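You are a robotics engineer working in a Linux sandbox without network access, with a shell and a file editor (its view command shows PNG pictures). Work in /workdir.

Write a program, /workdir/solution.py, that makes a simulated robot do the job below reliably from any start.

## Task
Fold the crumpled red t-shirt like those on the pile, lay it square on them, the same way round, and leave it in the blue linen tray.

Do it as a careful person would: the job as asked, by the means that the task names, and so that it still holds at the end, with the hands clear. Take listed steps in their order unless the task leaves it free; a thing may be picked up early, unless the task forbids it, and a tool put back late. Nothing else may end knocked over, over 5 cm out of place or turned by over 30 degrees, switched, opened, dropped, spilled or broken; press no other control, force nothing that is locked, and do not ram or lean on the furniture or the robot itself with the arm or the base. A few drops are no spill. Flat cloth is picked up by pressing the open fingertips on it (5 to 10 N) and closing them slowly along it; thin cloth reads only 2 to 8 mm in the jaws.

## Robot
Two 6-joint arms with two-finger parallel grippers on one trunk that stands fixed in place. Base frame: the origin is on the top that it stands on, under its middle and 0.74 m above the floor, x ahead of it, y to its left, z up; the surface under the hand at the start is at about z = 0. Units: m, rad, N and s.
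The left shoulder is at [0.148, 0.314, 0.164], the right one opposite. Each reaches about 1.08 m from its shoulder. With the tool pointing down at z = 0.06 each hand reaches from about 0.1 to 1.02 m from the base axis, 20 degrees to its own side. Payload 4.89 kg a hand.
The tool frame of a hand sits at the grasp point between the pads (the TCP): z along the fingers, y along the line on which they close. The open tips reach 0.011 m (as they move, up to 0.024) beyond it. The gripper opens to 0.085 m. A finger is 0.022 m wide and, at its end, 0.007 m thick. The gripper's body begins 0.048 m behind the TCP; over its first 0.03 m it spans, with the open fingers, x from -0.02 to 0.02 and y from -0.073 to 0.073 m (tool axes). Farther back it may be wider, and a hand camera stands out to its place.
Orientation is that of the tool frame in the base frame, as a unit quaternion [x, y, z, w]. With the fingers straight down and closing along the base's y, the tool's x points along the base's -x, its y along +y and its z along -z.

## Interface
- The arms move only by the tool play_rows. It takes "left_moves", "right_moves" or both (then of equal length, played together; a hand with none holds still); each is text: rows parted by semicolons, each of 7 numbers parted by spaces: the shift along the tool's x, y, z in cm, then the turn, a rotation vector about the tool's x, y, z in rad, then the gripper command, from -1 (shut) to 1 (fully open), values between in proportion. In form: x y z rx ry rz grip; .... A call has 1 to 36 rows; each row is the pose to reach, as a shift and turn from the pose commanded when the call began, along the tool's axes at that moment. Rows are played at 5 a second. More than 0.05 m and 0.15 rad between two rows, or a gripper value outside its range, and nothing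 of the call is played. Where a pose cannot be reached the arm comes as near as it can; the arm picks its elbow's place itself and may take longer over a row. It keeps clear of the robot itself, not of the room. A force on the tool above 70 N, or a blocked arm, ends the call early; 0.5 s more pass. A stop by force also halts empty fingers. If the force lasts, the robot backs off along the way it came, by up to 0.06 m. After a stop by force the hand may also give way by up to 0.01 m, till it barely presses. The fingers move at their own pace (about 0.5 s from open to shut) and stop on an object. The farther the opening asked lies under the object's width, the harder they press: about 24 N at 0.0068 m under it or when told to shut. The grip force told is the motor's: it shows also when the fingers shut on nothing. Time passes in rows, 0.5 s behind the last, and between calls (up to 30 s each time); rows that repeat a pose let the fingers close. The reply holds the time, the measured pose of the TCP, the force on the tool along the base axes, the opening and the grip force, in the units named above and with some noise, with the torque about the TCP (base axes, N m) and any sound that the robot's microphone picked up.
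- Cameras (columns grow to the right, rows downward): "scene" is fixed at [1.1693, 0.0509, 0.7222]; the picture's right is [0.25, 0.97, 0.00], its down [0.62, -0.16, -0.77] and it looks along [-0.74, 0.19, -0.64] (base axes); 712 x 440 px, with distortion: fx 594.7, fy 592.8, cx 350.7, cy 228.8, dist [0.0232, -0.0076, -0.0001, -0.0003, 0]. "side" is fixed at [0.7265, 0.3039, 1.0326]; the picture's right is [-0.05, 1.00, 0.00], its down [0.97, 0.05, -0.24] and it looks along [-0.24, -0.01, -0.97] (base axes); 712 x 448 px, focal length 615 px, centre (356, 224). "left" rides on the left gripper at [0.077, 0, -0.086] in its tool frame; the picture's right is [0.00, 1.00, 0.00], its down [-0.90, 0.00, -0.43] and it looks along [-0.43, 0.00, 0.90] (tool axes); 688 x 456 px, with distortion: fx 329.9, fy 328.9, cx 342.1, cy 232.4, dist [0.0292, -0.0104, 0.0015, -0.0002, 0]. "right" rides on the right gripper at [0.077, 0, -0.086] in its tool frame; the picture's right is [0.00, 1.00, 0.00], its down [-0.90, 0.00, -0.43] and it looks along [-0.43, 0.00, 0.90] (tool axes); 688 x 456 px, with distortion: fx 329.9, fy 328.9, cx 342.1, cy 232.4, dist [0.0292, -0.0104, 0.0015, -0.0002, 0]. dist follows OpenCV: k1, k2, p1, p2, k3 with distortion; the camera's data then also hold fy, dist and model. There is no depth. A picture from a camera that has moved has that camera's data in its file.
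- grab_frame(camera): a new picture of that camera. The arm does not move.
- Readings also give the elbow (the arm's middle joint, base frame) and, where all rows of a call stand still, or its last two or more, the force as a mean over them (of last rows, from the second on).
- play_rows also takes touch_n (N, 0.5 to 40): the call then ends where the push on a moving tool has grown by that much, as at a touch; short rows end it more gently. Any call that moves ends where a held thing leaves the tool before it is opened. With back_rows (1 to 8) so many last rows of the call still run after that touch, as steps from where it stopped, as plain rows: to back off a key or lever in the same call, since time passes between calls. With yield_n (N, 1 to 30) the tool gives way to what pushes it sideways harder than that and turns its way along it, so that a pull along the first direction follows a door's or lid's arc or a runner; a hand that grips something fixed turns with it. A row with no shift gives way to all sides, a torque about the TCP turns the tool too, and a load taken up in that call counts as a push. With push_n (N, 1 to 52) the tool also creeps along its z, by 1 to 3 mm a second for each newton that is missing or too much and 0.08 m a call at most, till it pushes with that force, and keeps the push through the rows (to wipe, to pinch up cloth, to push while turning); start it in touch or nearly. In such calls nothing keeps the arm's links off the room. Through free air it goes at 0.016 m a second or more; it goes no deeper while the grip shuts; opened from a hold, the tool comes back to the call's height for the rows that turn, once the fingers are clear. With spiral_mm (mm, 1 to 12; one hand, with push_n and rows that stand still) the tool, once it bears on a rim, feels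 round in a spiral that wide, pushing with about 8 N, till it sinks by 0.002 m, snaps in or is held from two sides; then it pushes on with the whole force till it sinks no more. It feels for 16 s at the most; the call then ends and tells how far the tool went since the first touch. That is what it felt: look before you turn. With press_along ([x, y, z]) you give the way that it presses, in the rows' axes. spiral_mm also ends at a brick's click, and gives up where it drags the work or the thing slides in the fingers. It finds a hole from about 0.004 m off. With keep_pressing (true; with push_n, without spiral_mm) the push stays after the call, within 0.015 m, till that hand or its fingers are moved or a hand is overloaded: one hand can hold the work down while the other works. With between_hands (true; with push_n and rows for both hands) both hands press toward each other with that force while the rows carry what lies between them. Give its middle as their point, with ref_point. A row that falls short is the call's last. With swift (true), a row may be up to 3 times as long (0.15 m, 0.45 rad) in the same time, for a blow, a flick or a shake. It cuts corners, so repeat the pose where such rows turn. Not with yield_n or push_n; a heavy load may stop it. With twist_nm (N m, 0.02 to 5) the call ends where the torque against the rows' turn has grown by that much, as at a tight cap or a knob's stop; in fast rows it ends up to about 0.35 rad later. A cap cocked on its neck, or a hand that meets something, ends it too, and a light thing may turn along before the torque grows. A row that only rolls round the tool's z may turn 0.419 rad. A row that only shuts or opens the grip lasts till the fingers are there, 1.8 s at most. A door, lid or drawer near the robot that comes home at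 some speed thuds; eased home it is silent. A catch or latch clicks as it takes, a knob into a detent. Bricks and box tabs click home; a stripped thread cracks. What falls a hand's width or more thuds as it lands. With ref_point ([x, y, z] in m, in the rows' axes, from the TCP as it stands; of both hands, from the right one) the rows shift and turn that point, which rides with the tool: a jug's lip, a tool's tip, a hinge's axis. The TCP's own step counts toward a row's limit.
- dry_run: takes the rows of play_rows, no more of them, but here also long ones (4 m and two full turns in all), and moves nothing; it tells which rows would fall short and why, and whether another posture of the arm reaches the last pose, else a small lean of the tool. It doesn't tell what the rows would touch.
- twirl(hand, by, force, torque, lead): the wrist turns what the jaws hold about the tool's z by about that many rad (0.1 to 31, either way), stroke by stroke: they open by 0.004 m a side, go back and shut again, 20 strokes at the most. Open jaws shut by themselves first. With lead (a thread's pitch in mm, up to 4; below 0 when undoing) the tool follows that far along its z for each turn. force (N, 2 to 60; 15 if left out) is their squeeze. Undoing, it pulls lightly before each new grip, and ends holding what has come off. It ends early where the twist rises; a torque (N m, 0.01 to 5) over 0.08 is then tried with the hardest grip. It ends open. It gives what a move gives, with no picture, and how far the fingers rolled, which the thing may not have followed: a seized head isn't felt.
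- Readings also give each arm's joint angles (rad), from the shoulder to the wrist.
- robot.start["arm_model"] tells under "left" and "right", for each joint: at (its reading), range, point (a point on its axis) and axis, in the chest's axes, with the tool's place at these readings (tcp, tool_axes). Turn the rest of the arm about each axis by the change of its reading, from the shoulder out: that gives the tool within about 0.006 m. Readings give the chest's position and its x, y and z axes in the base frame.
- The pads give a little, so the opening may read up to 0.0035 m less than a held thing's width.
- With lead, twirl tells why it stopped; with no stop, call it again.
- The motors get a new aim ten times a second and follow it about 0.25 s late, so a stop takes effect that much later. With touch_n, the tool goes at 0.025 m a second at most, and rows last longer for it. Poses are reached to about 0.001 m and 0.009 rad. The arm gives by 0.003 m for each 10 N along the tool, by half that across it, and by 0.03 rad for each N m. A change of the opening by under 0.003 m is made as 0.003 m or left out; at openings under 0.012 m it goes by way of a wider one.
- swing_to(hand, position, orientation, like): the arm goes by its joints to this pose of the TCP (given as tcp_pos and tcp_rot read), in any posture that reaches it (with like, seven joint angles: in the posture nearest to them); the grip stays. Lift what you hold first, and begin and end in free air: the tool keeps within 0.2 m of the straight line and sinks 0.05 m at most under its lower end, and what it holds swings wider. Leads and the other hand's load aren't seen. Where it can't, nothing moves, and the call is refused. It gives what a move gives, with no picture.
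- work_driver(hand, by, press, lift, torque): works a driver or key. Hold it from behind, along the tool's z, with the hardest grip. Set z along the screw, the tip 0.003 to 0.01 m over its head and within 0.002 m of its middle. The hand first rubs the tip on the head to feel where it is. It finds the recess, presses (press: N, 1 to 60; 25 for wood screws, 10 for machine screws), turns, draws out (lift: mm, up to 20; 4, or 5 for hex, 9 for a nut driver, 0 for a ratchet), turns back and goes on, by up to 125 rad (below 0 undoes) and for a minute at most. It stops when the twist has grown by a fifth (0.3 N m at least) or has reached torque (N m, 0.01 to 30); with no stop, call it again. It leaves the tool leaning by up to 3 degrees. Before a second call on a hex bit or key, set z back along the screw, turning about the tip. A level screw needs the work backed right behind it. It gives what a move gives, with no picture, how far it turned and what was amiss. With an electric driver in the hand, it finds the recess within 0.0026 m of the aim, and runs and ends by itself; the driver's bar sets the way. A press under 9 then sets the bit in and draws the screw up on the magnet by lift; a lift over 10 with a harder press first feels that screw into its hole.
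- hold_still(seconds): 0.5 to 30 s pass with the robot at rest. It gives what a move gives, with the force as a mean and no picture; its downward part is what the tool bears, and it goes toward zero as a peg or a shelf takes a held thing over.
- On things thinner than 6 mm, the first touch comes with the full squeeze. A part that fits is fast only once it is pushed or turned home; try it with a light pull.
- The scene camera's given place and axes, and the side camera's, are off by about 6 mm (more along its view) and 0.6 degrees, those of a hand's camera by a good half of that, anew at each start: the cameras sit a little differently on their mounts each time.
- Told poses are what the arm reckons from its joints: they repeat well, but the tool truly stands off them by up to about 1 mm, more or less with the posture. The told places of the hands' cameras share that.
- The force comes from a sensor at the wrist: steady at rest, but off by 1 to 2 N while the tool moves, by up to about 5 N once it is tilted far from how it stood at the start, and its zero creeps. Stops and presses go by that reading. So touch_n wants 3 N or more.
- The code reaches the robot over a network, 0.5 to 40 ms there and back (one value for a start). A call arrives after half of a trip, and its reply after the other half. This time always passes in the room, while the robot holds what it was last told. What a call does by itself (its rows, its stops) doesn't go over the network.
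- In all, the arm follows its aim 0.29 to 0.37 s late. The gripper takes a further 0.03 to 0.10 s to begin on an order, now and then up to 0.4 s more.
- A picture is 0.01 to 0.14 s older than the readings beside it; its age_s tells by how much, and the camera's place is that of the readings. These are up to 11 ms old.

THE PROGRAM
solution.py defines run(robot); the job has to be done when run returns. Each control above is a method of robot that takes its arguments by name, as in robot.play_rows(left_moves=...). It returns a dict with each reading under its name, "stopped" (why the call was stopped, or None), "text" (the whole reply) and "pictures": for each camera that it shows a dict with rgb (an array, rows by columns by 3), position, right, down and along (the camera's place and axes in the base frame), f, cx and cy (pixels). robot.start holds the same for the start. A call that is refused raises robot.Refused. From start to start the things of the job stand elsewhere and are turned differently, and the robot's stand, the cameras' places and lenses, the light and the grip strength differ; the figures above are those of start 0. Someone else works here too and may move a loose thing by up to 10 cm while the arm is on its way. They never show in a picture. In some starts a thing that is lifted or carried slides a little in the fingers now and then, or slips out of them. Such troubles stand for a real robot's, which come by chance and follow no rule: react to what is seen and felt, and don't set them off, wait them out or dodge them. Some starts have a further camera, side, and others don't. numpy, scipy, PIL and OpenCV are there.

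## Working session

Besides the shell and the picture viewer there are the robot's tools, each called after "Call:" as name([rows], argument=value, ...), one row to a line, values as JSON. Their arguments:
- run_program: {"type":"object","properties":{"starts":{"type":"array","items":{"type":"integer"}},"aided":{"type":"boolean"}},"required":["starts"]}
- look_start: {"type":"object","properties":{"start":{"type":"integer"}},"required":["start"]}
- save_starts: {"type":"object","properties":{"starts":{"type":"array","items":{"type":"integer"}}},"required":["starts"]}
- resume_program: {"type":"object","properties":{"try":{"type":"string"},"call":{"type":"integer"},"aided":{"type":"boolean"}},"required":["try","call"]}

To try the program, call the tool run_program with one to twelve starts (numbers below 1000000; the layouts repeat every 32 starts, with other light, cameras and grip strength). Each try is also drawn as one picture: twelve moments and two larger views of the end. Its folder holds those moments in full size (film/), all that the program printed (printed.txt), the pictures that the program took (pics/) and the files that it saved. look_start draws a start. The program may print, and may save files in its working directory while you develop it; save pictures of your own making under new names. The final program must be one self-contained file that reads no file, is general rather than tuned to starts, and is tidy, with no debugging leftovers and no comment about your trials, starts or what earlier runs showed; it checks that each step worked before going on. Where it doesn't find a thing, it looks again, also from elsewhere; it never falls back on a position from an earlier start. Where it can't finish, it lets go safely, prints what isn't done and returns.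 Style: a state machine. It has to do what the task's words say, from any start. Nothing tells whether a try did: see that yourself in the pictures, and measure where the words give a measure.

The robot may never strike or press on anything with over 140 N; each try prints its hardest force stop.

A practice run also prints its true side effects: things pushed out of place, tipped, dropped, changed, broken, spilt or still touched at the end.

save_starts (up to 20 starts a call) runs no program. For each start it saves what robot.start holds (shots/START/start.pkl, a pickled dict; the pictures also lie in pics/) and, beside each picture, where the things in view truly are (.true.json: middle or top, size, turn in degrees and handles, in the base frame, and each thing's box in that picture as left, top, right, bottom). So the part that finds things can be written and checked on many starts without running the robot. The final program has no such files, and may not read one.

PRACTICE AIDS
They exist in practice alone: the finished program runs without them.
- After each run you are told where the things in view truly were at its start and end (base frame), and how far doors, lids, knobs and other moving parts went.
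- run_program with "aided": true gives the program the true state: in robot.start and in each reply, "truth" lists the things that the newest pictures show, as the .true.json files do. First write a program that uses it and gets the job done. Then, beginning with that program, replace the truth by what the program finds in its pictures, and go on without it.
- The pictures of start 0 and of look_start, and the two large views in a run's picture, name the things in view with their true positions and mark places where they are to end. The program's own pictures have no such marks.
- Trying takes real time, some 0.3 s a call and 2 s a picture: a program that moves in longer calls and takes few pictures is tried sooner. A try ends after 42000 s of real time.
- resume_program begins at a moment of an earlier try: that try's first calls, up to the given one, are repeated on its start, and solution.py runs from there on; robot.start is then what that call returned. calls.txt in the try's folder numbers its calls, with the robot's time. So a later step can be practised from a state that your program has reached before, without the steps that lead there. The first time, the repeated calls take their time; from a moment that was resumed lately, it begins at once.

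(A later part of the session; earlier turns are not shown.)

View /workdir/view/o.jpg

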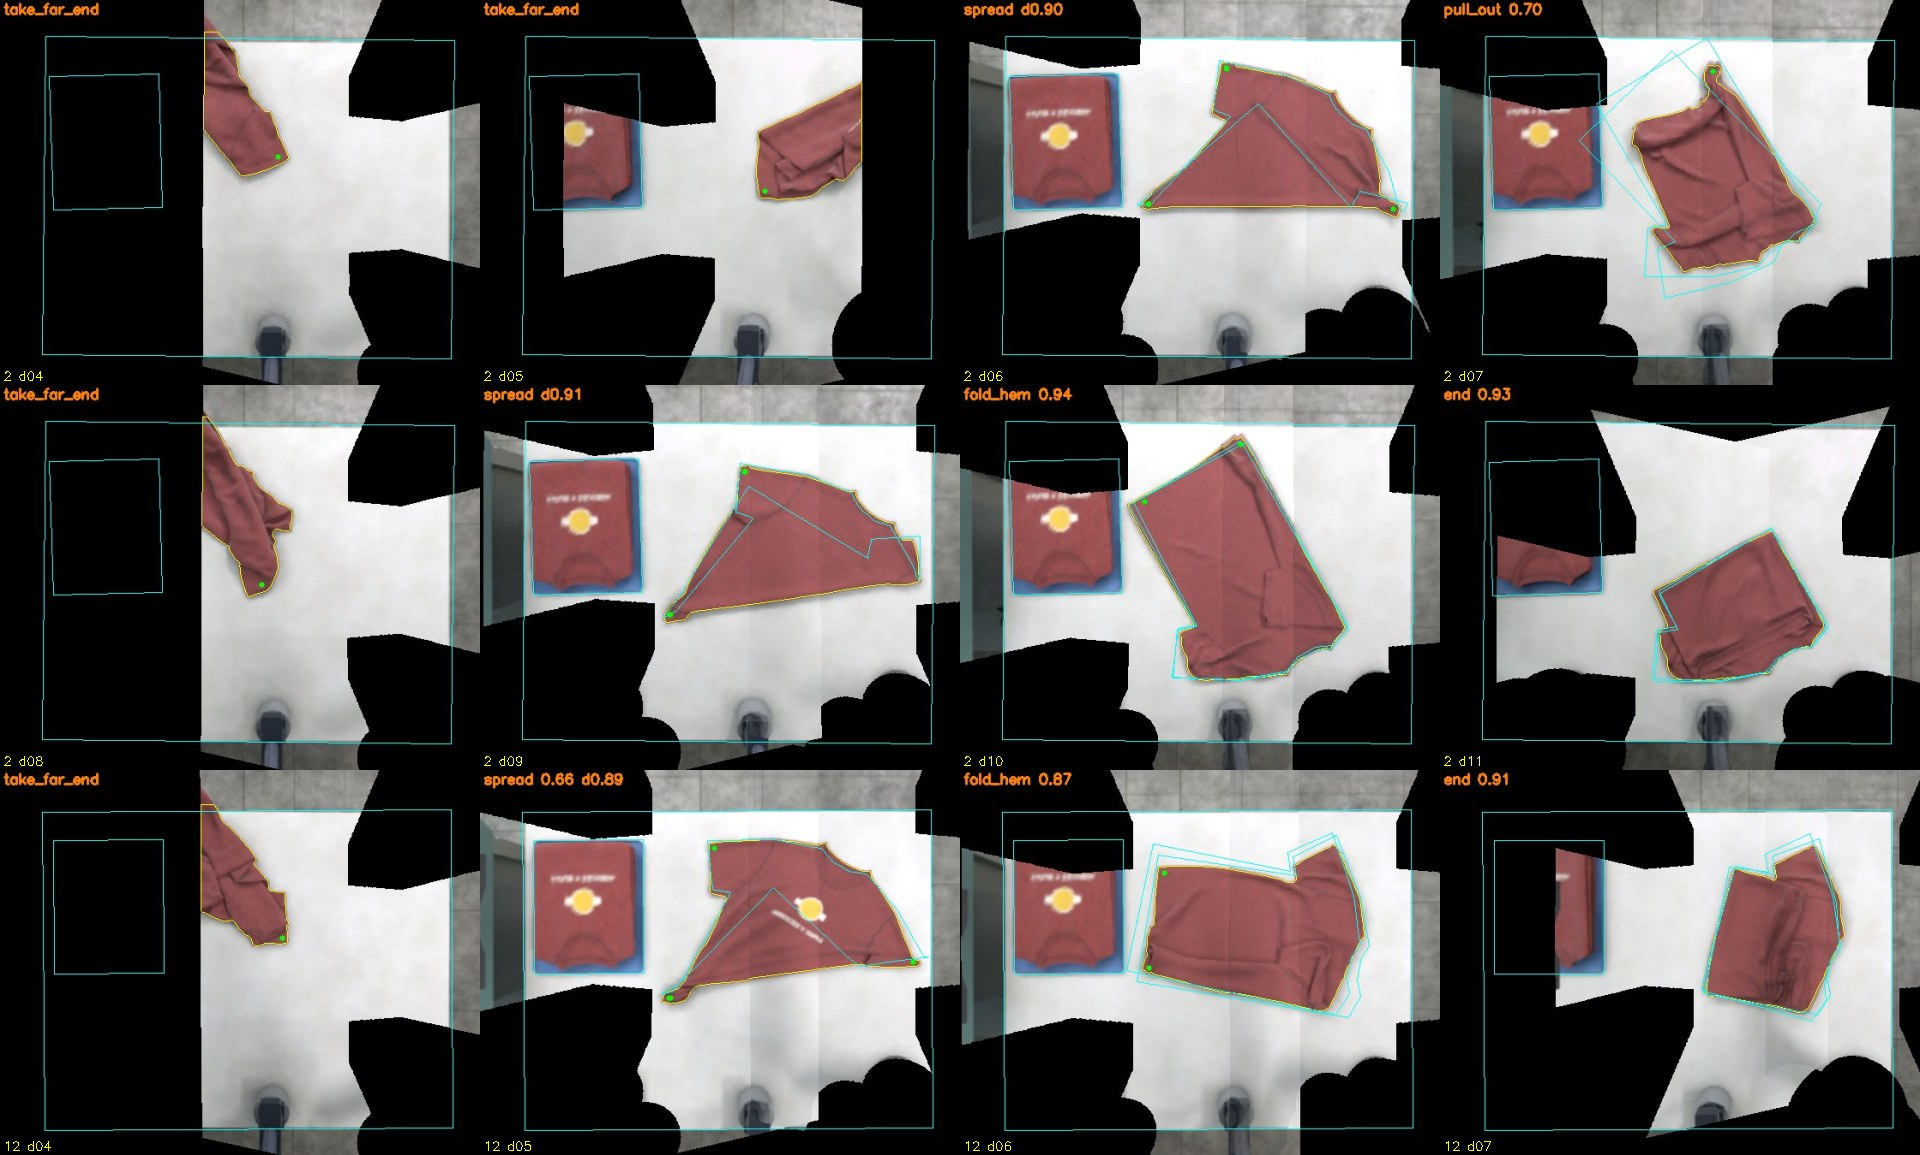

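```bash
cd /workdir; ls; wc -l src/*.py; cat src/a_arms.py
```

```text
build.sh
devsol.py
exp
final.py
pics
real.sh
runs
shots
sim
solution.py
src
src_F
src_v1
start0
tools
view
  416 src/a_arms.py
  367 src/b_eyes.py
  648 src/c_job.py
  110 src/dev.py
 1541 total
"""Fold the crumpled red t-shirt and lay it square on the pile in the linen tray.

The shirt is spread by holding it at two corners and drawing it over the table until it lies flat
on its face. One side is folded in and the hem is brought up to the shoulders. Lifted by the folded
side, it is then let down on the pile in a zigzag that tucks the other side under. Every state
begins with a look, and whatever goes wrong leads back to spreading.
"""
import copy
import itertools
import math
from collections import namedtuple
from functools import partial

import cv2
import numpy as np
from scipy.optimize import minimize
from scipy.spatial.transform import Rotation

PI = math.pi


class Trouble(Exception):
    """A step did not do what it should."""


class NoWay(Trouble):
    """The arms cannot make a move."""


# ---------------------------------------------------------------- plane geometry

def unit(angle):
    return np.stack([np.cos(angle), np.sin(angle)], -1)


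def bearing(vector):
    return np.arctan2(vector[..., 1], vector[..., 0])


def length(vector):
    return np.linalg.norm(vector, axis=-1)


def wrap(angle, middle=0.0):
    return (angle - middle + PI) % (2 * PI) - PI + middle


class Frame:
    """A place and heading on the table, or an array of them."""

    def __init__(self, origin, angle):
        self.origin, self.angle = np.asarray(origin, float), angle
        self.x, self.y = unit(angle), unit(angle + PI / 2)

    def world(self, points):
        points = np.asarray(points, float)
        return self.origin + points[..., :1] * self.x + points[..., 1:2] * self.y

    def local(self, points):
        offset = np.asarray(points, float)[..., :2] - self.origin
        return np.stack([(offset * self.x).sum(-1), (offset * self.y).sum(-1)], -1)

    def moved(self, shift):
        return Frame(self.world(shift), self.angle)


def outside_box(points, half):
    """Signed distance from a box that is centred on the origin."""
    excess = np.abs(points) - half
    return length(np.maximum(excess, 0)) + np.minimum(excess.max(-1), 0)


# ---------------------------------------------------------------- the things of the job

TRAY_HALF = np.array([0.195, 0.16])
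TRAY_RIM = 0.009
PILE_HALF = np.array([0.186, 0.143])
PILE_TOP = 0.043
COUNTER_TOP, CLUTTER_TOP = 0.125, 0.4


def off_robot(points):
    """How far points on the table are from the feet of the robot's mast and arms."""
    return np.min([length(points) - 0.05] + [length(points - base[:2]) - 0.08 for base in BASES.values()], 0)


class Room:
    """What the arms have to keep clear of. The tray's x points away from the collars."""

    def __init__(self, cameras):
        self.cameras = np.array(cameras).reshape(-1, 3)
        self.table = self.table_half = self.tray = None
        self.slack = 0.0

    def for_pushing(self):
        """The same room for a hand that has to touch the tray and come close to the counter."""
        room = copy.copy(self)
        room.tray, room.slack = None, 0.035
        return room

    def on_table(self, points):
        return -outside_box(self.table.local(points), self.table_half)

    def off_tray(self, points):
        return outside_box(self.tray.local(points), TRAY_HALF)

    def off_counter(self, points):
        """How far points are from the table's left edge, where a counter adjoins."""
        return self.table_half[1] - self.table.local(points)[..., 1]

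    def free(self, points):
        """How far points lie inside the bare part of the table."""
        return np.min([self.on_table(points), self.off_tray(points), off_robot(points)], 0)

    def clearance(self, centres, radii):
        x, y, z = np.moveaxis(centres, -1, 0)
        gaps = [z, np.hypot(x + 0.1 * z, y) - 0.045]
        gaps += [length(centres - camera) - 0.07 for camera in self.cameras]
        if self.tray is not None:
            gaps.append(np.hypot(np.maximum(self.off_tray(centres) + 0.012, 0), np.maximum(z - PILE_TOP, 0)))
        if self.table is not None:
            beside = self.off_counter(centres)
            gaps += [np.maximum(beside + self.slack, z - COUNTER_TOP), np.maximum(beside + 0.08, z - CLUTTER_TOP)]
        return np.min(gaps, 0) - radii


# ---------------------------------------------------------------- the arms

HANDS = ("left", "right")
OTHER = {"left": "right", "right": "left"}
BASES = {"left": np.array([0.06, 0.42, 0.164]), "right": np.array([0.06, -0.42, 0.164])}
UP = np.array([0.0, 0.0, 1.0])
DOWN = Rotation.from_quat([0, 1, 0, 0])
FINGERTIP = 0.022
OPEN, AJAR, SHUT = 1.0, 0.0, -1.0

# A pose is the fingertips' place, the hand's heading, its lean along and across that, and the grip.
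YAW, PITCH, ROLL, GRIP = 3, 4, 5, 6
ANY_LEAN = np.array([lean for lean in itertools.product(np.arange(-4, 5) * 0.3, repeat=2)
                     if math.hypot(*lean) < 1.3])
BOTH_TIPS_DOWN = np.array([(pitch, 0.0) for pitch in np.arange(-5, 6) * 0.2])

Aim = namedtuple("Aim", "point yaw grip leans", defaults=[ANY_LEAN])
Step = namedtuple("Step", "speed aims pause", defaults=[0.0])
Leg = namedtuple("Leg", "poses seconds")

GRIPPER = np.array([[0, 0, -0.07], [0, 0.045, -0.05], [0, -0.045, -0.05], [0.077, 0, -0.09],
                    [0, 0.02, -0.005], [0, -0.02, -0.005]])
RADII = np.repeat([0.075, 0.06, 0.065, 0.048, 0.046, 0.035, 0.028, 0.016], [2, 6, 2, 10, 6, 1, 3, 2])
MOVING = slice(5, -2)


def attitude(poses):
    zero = np.zeros(len(poses))
    turn = Rotation.from_rotvec(np.c_[zero, zero, poses[:, YAW]])
    return turn * Rotation.from_rotvec(np.c_[poses[:, ROLL], -poses[:, PITCH], zero]) * DOWN


def arm_shape(hand, poses):
    """Centres of the spheres that cover the arm, and its leeway at each of its limits (1 is ample)."""
    axes = attitude(poses).as_matrix()
    along, base, inward = axes[:, :, 2], BASES[hand], 1 if hand == "right" else -1
    tcp = poses[:, :3] - FINGERTIP * along - base
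    wrist = tcp - 0.242 * along
    radius = np.maximum(length(wrist[:, :2]), 0.134)
    azimuth = bearing(wrist) - inward * np.arcsin(0.1333 / radius)
    ahead = np.c_[unit(azimuth), 0 * azimuth]
    normal = np.cross(UP, ahead)
    link = np.cross(along, normal)
    spread = length(link)
    link /= spread[:, None] + 1e-9
    offset = inward * normal
    forearm = wrist - 0.0997 * link - 0.1333 * offset
    span = length(forearm)
    bend = np.arccos(np.clip((span ** 2 - 0.425 ** 2 - 0.3922 ** 2) / (2 * 0.425 * 0.3922), -1, 1))
    lift = (np.arctan2((forearm * ahead).sum(1), forearm[:, 2])
            - np.arctan2(0.3922 * np.sin(bend), 0.425 + 0.3922 * np.cos(bend)))
    elbow = 0.425 * (np.sin(lift)[:, None] * ahead + np.cos(lift)[:, None] * UP)
    roll = wrap(np.arctan2((axes[:, :, 1] * link).sum(1), -(axes[:, :, 0] * link).sum(1)), azimuth - poses[:, YAW])
    links = [(0 * offset - 0.1 * UP, 0 * offset, 2), (0.138 * offset, elbow + 0.138 * offset, 6),
             (elbow + 0.07 * offset, elbow, 2), (0.85 * elbow + 0.15 * forearm, forearm, 7),
             (forearm + 0.045 * offset, forearm + 0.133 * offset, 3), (wrist - 0.05 * link, wrist, 2),
             (wrist + 0.04 * along, wrist + 0.15 * along, 4)]
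    centres = [np.linspace(start, end, count, axis=1) for start, end, count in links]
    centres.append(tcp[:, None] + GRIPPER @ axes.transpose(0, 2, 1))
    centres = np.concatenate(centres, 1)
    itself = length(centres[:, -10:, None] - centres[:, None, :6]) - RADII[-10:, None] - RADII[:6]
    leeway = [(0.808 - span) / 0.04, (span - 0.2) / 0.06, (radius - 0.235) / 0.04, (spread - 0.3) / 0.2,
              (2.9 - np.abs(roll)) / 0.4, (itself.min((1, 2)) - 0.03) / 0.04]
    return centres + base, np.stack(leeway, 1)


def arm_gaps(left, right):
    """The least gap between every one of some shapes of the left arm and of the right one."""
    a, b = (shapes.reshape(-1, 3).astype(np.float32) for shapes in (left, right))
    distance = np.sqrt(np.maximum((a * a).sum(1)[:, None] + (b * b).sum(1) - 2 * a @ b.T, 0))
    distance = distance.reshape(len(left), len(RADII), len(right), len(RADII))
    return ((distance - RADII.astype(np.float32)).min(3) - RADII[:, None]).min(1)


def strain(leeway):
    return np.where(leeway < 0, np.inf, 2 * np.clip(1 - leeway, 0, 1) ** 2)


def cheapest(costs, changes):
    """Dynamic programming over a chain of choices; changes holds one matrix for each axis of a cost."""
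    totals = [costs[0]]
    for cost, change in zip(costs[1:], changes):
        total = totals[-1]
        for matrix in change:
            total = (total[..., None] + matrix.reshape(len(matrix), *[1] * (total.ndim - 1), -1)).min(0)
        totals.append(total + cost)
    picks = [np.unravel_index(totals[-1].argmin(), totals[-1].shape)]
    for total, change in zip(totals[-2::-1], changes[::-1]):
        total = total + sum(np.ix_(*[matrix[:, k] for matrix, k in zip(change, picks[-1])]))
        picks.append(np.unravel_index(total.argmin(), total.shape))
    return totals[-1].min(), picks[::-1]


class Course:
    """The leans open to one hand along a chain of aims."""

    def __init__(self, hand, aims, room, extra):
        poses = [np.c_[np.tile([*aim.point, aim.yaw], (len(aim.leans), 1)), aim.leans,
                       np.full(len(aim.leans), aim.grip)] for aim in aims]
        stacked = np.vstack(poses)
        shapes, leeway = arm_shape(hand, stacked)
        gap = room.clearance(shapes[:, MOVING], RADII[MOVING]).min(1)
        cost = strain(leeway).sum(1) + 0.3 * strain(gap / 0.015) + 0.5 * length(stacked[:, PITCH:GRIP]) ** 2
        cost[0] = extra
        cuts = np.cumsum([len(p) for p in poses])[:-1]
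        keep = [np.isfinite(c) for c in np.split(cost, cuts)]
        self.cost = np.inf
        if all(k.any() for k in keep):
            self.poses, self.shapes, self.costs = ([part[k] for part, k in zip(np.split(whole, cuts), keep)]
                                                   for whole in (stacked, shapes, cost))
            self.changes = [0.25 * length(a[:, None, PITCH:GRIP] - b[:, PITCH:GRIP]) ** 2
                            / (length(a[0, :3] - b[0, :3]) + 0.003) for a, b in zip(self.poses, self.poses[1:])]
            self.cost = cheapest(self.costs, [[c] for c in self.changes])[0]


class Arms:
    """Plans and plays moves of both hands."""

    def __init__(self, robot, room):
        self.robot, self.room = robot, room
        self.pose, self.holding = {}, set()
        self.read(robot.start)

    def read(self, reply):
        self.reply = reply
        for hand in HANDS:
            turn = Rotation.from_quat(reply[hand + "_tcp_rot"])
            point = np.array(reply[hand + "_tcp_pos"]) + turn.apply(FINGERTIP * UP)
            _, _, z, w = (turn * DOWN.inv()).as_quat()
            last = self.pose.get(hand, [0, 0, 0, bearing(point - BASES[hand]), 0, 0, OPEN])
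            yaw = wrap(2 * math.atan2(z, w), last[YAW])
            roll, pitch, _ = (Rotation.from_rotvec(-yaw * UP) * turn * DOWN.inv()).as_rotvec()
            self.pose[hand] = np.array([*point, yaw, -pitch, roll, last[GRIP]])

    def point(self, hand):
        return self.pose[hand][:3].copy()

    def gap(self, hand):
        return self.reply[hand + "_finger_gap"]

    def backward(self, hand, distance):
        return attitude(self.pose[hand][None]).apply(-distance * UP)[0]

    def here(self, hand, shift=(0, 0, 0), grip=None):
        pose = self.pose[hand]
        return Aim(pose[:3] + shift, pose[YAW], pose[GRIP] if grip is None else grip, pose[None, PITCH:GRIP])

    def plan(self, *legs, twists=(0.0,), period=PI, loose=(), room=None):
        """Chooses the leans for legs of steps and returns the cost and the legs to follow.

        A hand that holds nothing, or is named as loose, may have one of the twists and any number of
        periods added to its yaws. The others keep the twist that they have toward their first aim.
        """
        steps = [step for leg in legs for step in leg]
        ends = {}
        for hand in HANDS:
            pose = self.pose[hand]
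            ends[hand] = [Aim(pose[:3], pose[YAW], pose[GRIP], pose[None, PITCH:GRIP])]
            for step in steps:
                ends[hand].append(step.aims.get(hand, ends[hand][-1]))
        counts = [max(math.ceil(max(length(np.subtract(aims[k + 1].point, aims[k].point)) / 0.14,
                                    3 if k == 0 else abs(aims[k + 1].yaw - aims[k].yaw) / 0.6, 1))
                      for aims in ends.values()) for k in range(len(steps))]
        bound = self.holding - set(loose)
        options = [self.courses(hand, ends[hand], counts, twists, period, hand in bound, room or self.room)
                   for hand in HANDS]
        best = (np.inf,)
        for left, right in sorted(itertools.product(*options), key=lambda pair: pair[0].cost + pair[1].cost)[:12]:
            if left.cost + right.cost > best[0] - 1:
                break
            costs = [a[:, None] + b + 2 * strain((arm_gaps(p, q) - 0.01) / 0.05) if k else a[:, None] + b
                     for k, (a, b, p, q) in enumerate(zip(left.costs, right.costs, left.shapes, right.shapes))]
            cost, picks = cheapest(costs, list(zip(left.changes, right.changes)))
            if cost < best[0]:
                best = cost, np.array([[p[i], q[j]] for p, q, (i, j) in zip(left.poses, right.poses, picks)])
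        if len(best) == 1:
            raise NoWay("the arms cannot make the move")
        return best[0], self.timed(best[1], legs, counts)

    @staticmethod
    def courses(hand, ends, counts, twists, period, bound, room):
        moved = [aim is not ends[0] for aim in ends]
        if not any(moved):
            turns = [(0.0, 0.0)]
        else:
            first = ends[moved.index(True)]
            if bound:
                turns = [(ends[0].yaw - first.yaw, 0.0)]
            else:
                middle = bearing(np.asarray(first.point) - BASES[hand])
                turns = [(twist + k * period, 2 * abs(twist) + 0.3 * abs(first.yaw + twist + k * period - ends[0].yaw))
                         for twist in twists for k in range(-4, 5)
                         if abs(first.yaw + twist + k * period - middle) < 3.2]
        found = []
        for turn, extra in turns:
            turned = [aim._replace(yaw=aim.yaw + turn * flag) for aim, flag in zip(ends, moved)]
            chain = turned[:1]
            for a, b, count in zip(turned, turned[1:], counts):
                far = length(np.subtract(a.point, b.point)) > 0.06 or abs(a.yaw - b.yaw) > 0.3
                for share in np.arange(1, count) / count:
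                    point, yaw = (np.multiply(p, 1 - share) + np.multiply(q, share) for p, q in zip(a[:2], b[:2]))
                    chain.append(Aim(point, yaw, b.grip, np.vstack([ANY_LEAN] * int(far) + [a.leans[:1], b.leans])))
                chain.append(b)
            found.append(Course(hand, chain, room, extra))
        return [course for course in found if course.cost < np.inf]

    @staticmethod
    def timed(nodes, legs, counts):
        done, counts, result = 0, iter(counts), []
        for leg in legs:
            poses, seconds = [nodes[done]], [0.0]
            for step in leg:
                for _ in range(next(counts)):
                    done += 1
                    change = nodes[done] - poses[-1]
                    turn = length(change[:, YAW:GRIP]).max()
                    seconds.append(max(length(change[:, :3]).max() / step.speed, turn / 1.4, 0.01))
                    poses.append(nodes[done])
                if step.pause:
                    poses.append(poses[-1])
                    seconds.append(step.pause)
            result.append(Leg(np.array(poses), np.cumsum(seconds)))
        return result

    def follow(self, leg, **options):
        count = math.ceil(leg.seconds[-1] / 0.2)
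        times = np.arange(1, count + 1) / count * leg.seconds[-1]
        nodes = np.array([[self.pose[hand] for hand in HANDS], *leg.poses[1:]]).reshape(len(leg.poses), -1)
        rows = np.array([np.interp(times, leg.seconds, column) for column in nodes.T]).T.reshape(count, 2, -1)
        shapes = [arm_shape(hand, rows[:, k])[0] for k, hand in enumerate(HANDS)]
        if np.diag(arm_gaps(*shapes)).min() < -0.005:
            raise NoWay("the arms would meet")
        for first in range(0, count, 36):
            stopped = self.play({hand: rows[first:first + 36, k] for k, hand in enumerate(HANDS)}, **options)
            if stopped:
                return stopped
        if max(length(self.point(hand) - rows[-1, k, :3]) for k, hand in enumerate(HANDS)) > 0.02:
            raise Trouble("an arm fell short")
        return None

    def go(self, *steps, **options):
        self.follow(self.plan(steps, **options)[1][0])

    def play(self, rows, **options):
        """Plays rows of poses for some hands; returns why a touch ended them, if one did."""
        for hand, poses in rows.items():
            poses = np.vstack([self.pose[hand], poses])
            turns = attitude(poses)
            tcp = poses[:, :3] - turns.apply(FINGERTIP * UP)
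            back = turns[0].inv()
            table = np.c_[100 * back.apply(tcp - tcp[0]), (back * turns).as_rotvec(), poses[:, GRIP].clip(-1, 1)]
            options[hand + "_moves"] = "; ".join(" ".join(f"{v:.4f}" for v in row) for row in table[1:])
            if length(np.diff(tcp, axis=0)).max() > 0.049 or (turns[:-1].inv() * turns[1:]).magnitude().max() > 0.145:
                options["swift"] = True
        try:
            reply = self.robot.play_rows(**options)
        except self.robot.Refused as refusal:
            raise NoWay(f"a move was refused: {refusal}") from refusal
        for hand, poses in rows.items():
            self.pose[hand] = poses[-1]
        self.read(reply)
        lost = {hand for hand in self.holding if self.gap(hand) < 0.0012}
        self.holding -= lost
        if lost:
            raise Trouble("the cloth slipped out of the " + " and the ".join(sorted(lost)) + " hand")
        if reply["stopped"] and ("touch_n" not in options or "limit" in reply["stopped"]):
            raise Trouble(reply["stopped"])
        return reply["stopped"]

    def still(self, hands, grips, rises=0.0):
        """Rows that work the fingers and at most raise the hands a little."""
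        rows = {hand: np.tile(self.pose[hand], (len(grips), 1)) for hand in hands}
        for poses in rows.values():
            poses[:, GRIP] = grips
            poses[:, 2] += rises
        return rows

    def pinch(self, hands):
        """Presses the open fingertips on the cloth and closes them."""
        grip = self.pose[hands[0]][GRIP]
        self.play(self.still(hands, [grip] * 3 + [SHUT]), push_n=7)
        caught = {hand for hand in hands if self.gap(hand) > 0.0014}
        self.holding |= caught
        if len(caught) < len(hands):
            raise Trouble("a pinch caught no cloth")

    def release(self, hands=HANDS, rise=0.11):
        """Opens the fingers and raises them clear."""
        self.holding -= set(hands)
        self.play(self.still(hands, [AJAR] * 5, rise * np.array([0, 0.04, 0.27, 0.64, 1])))
```

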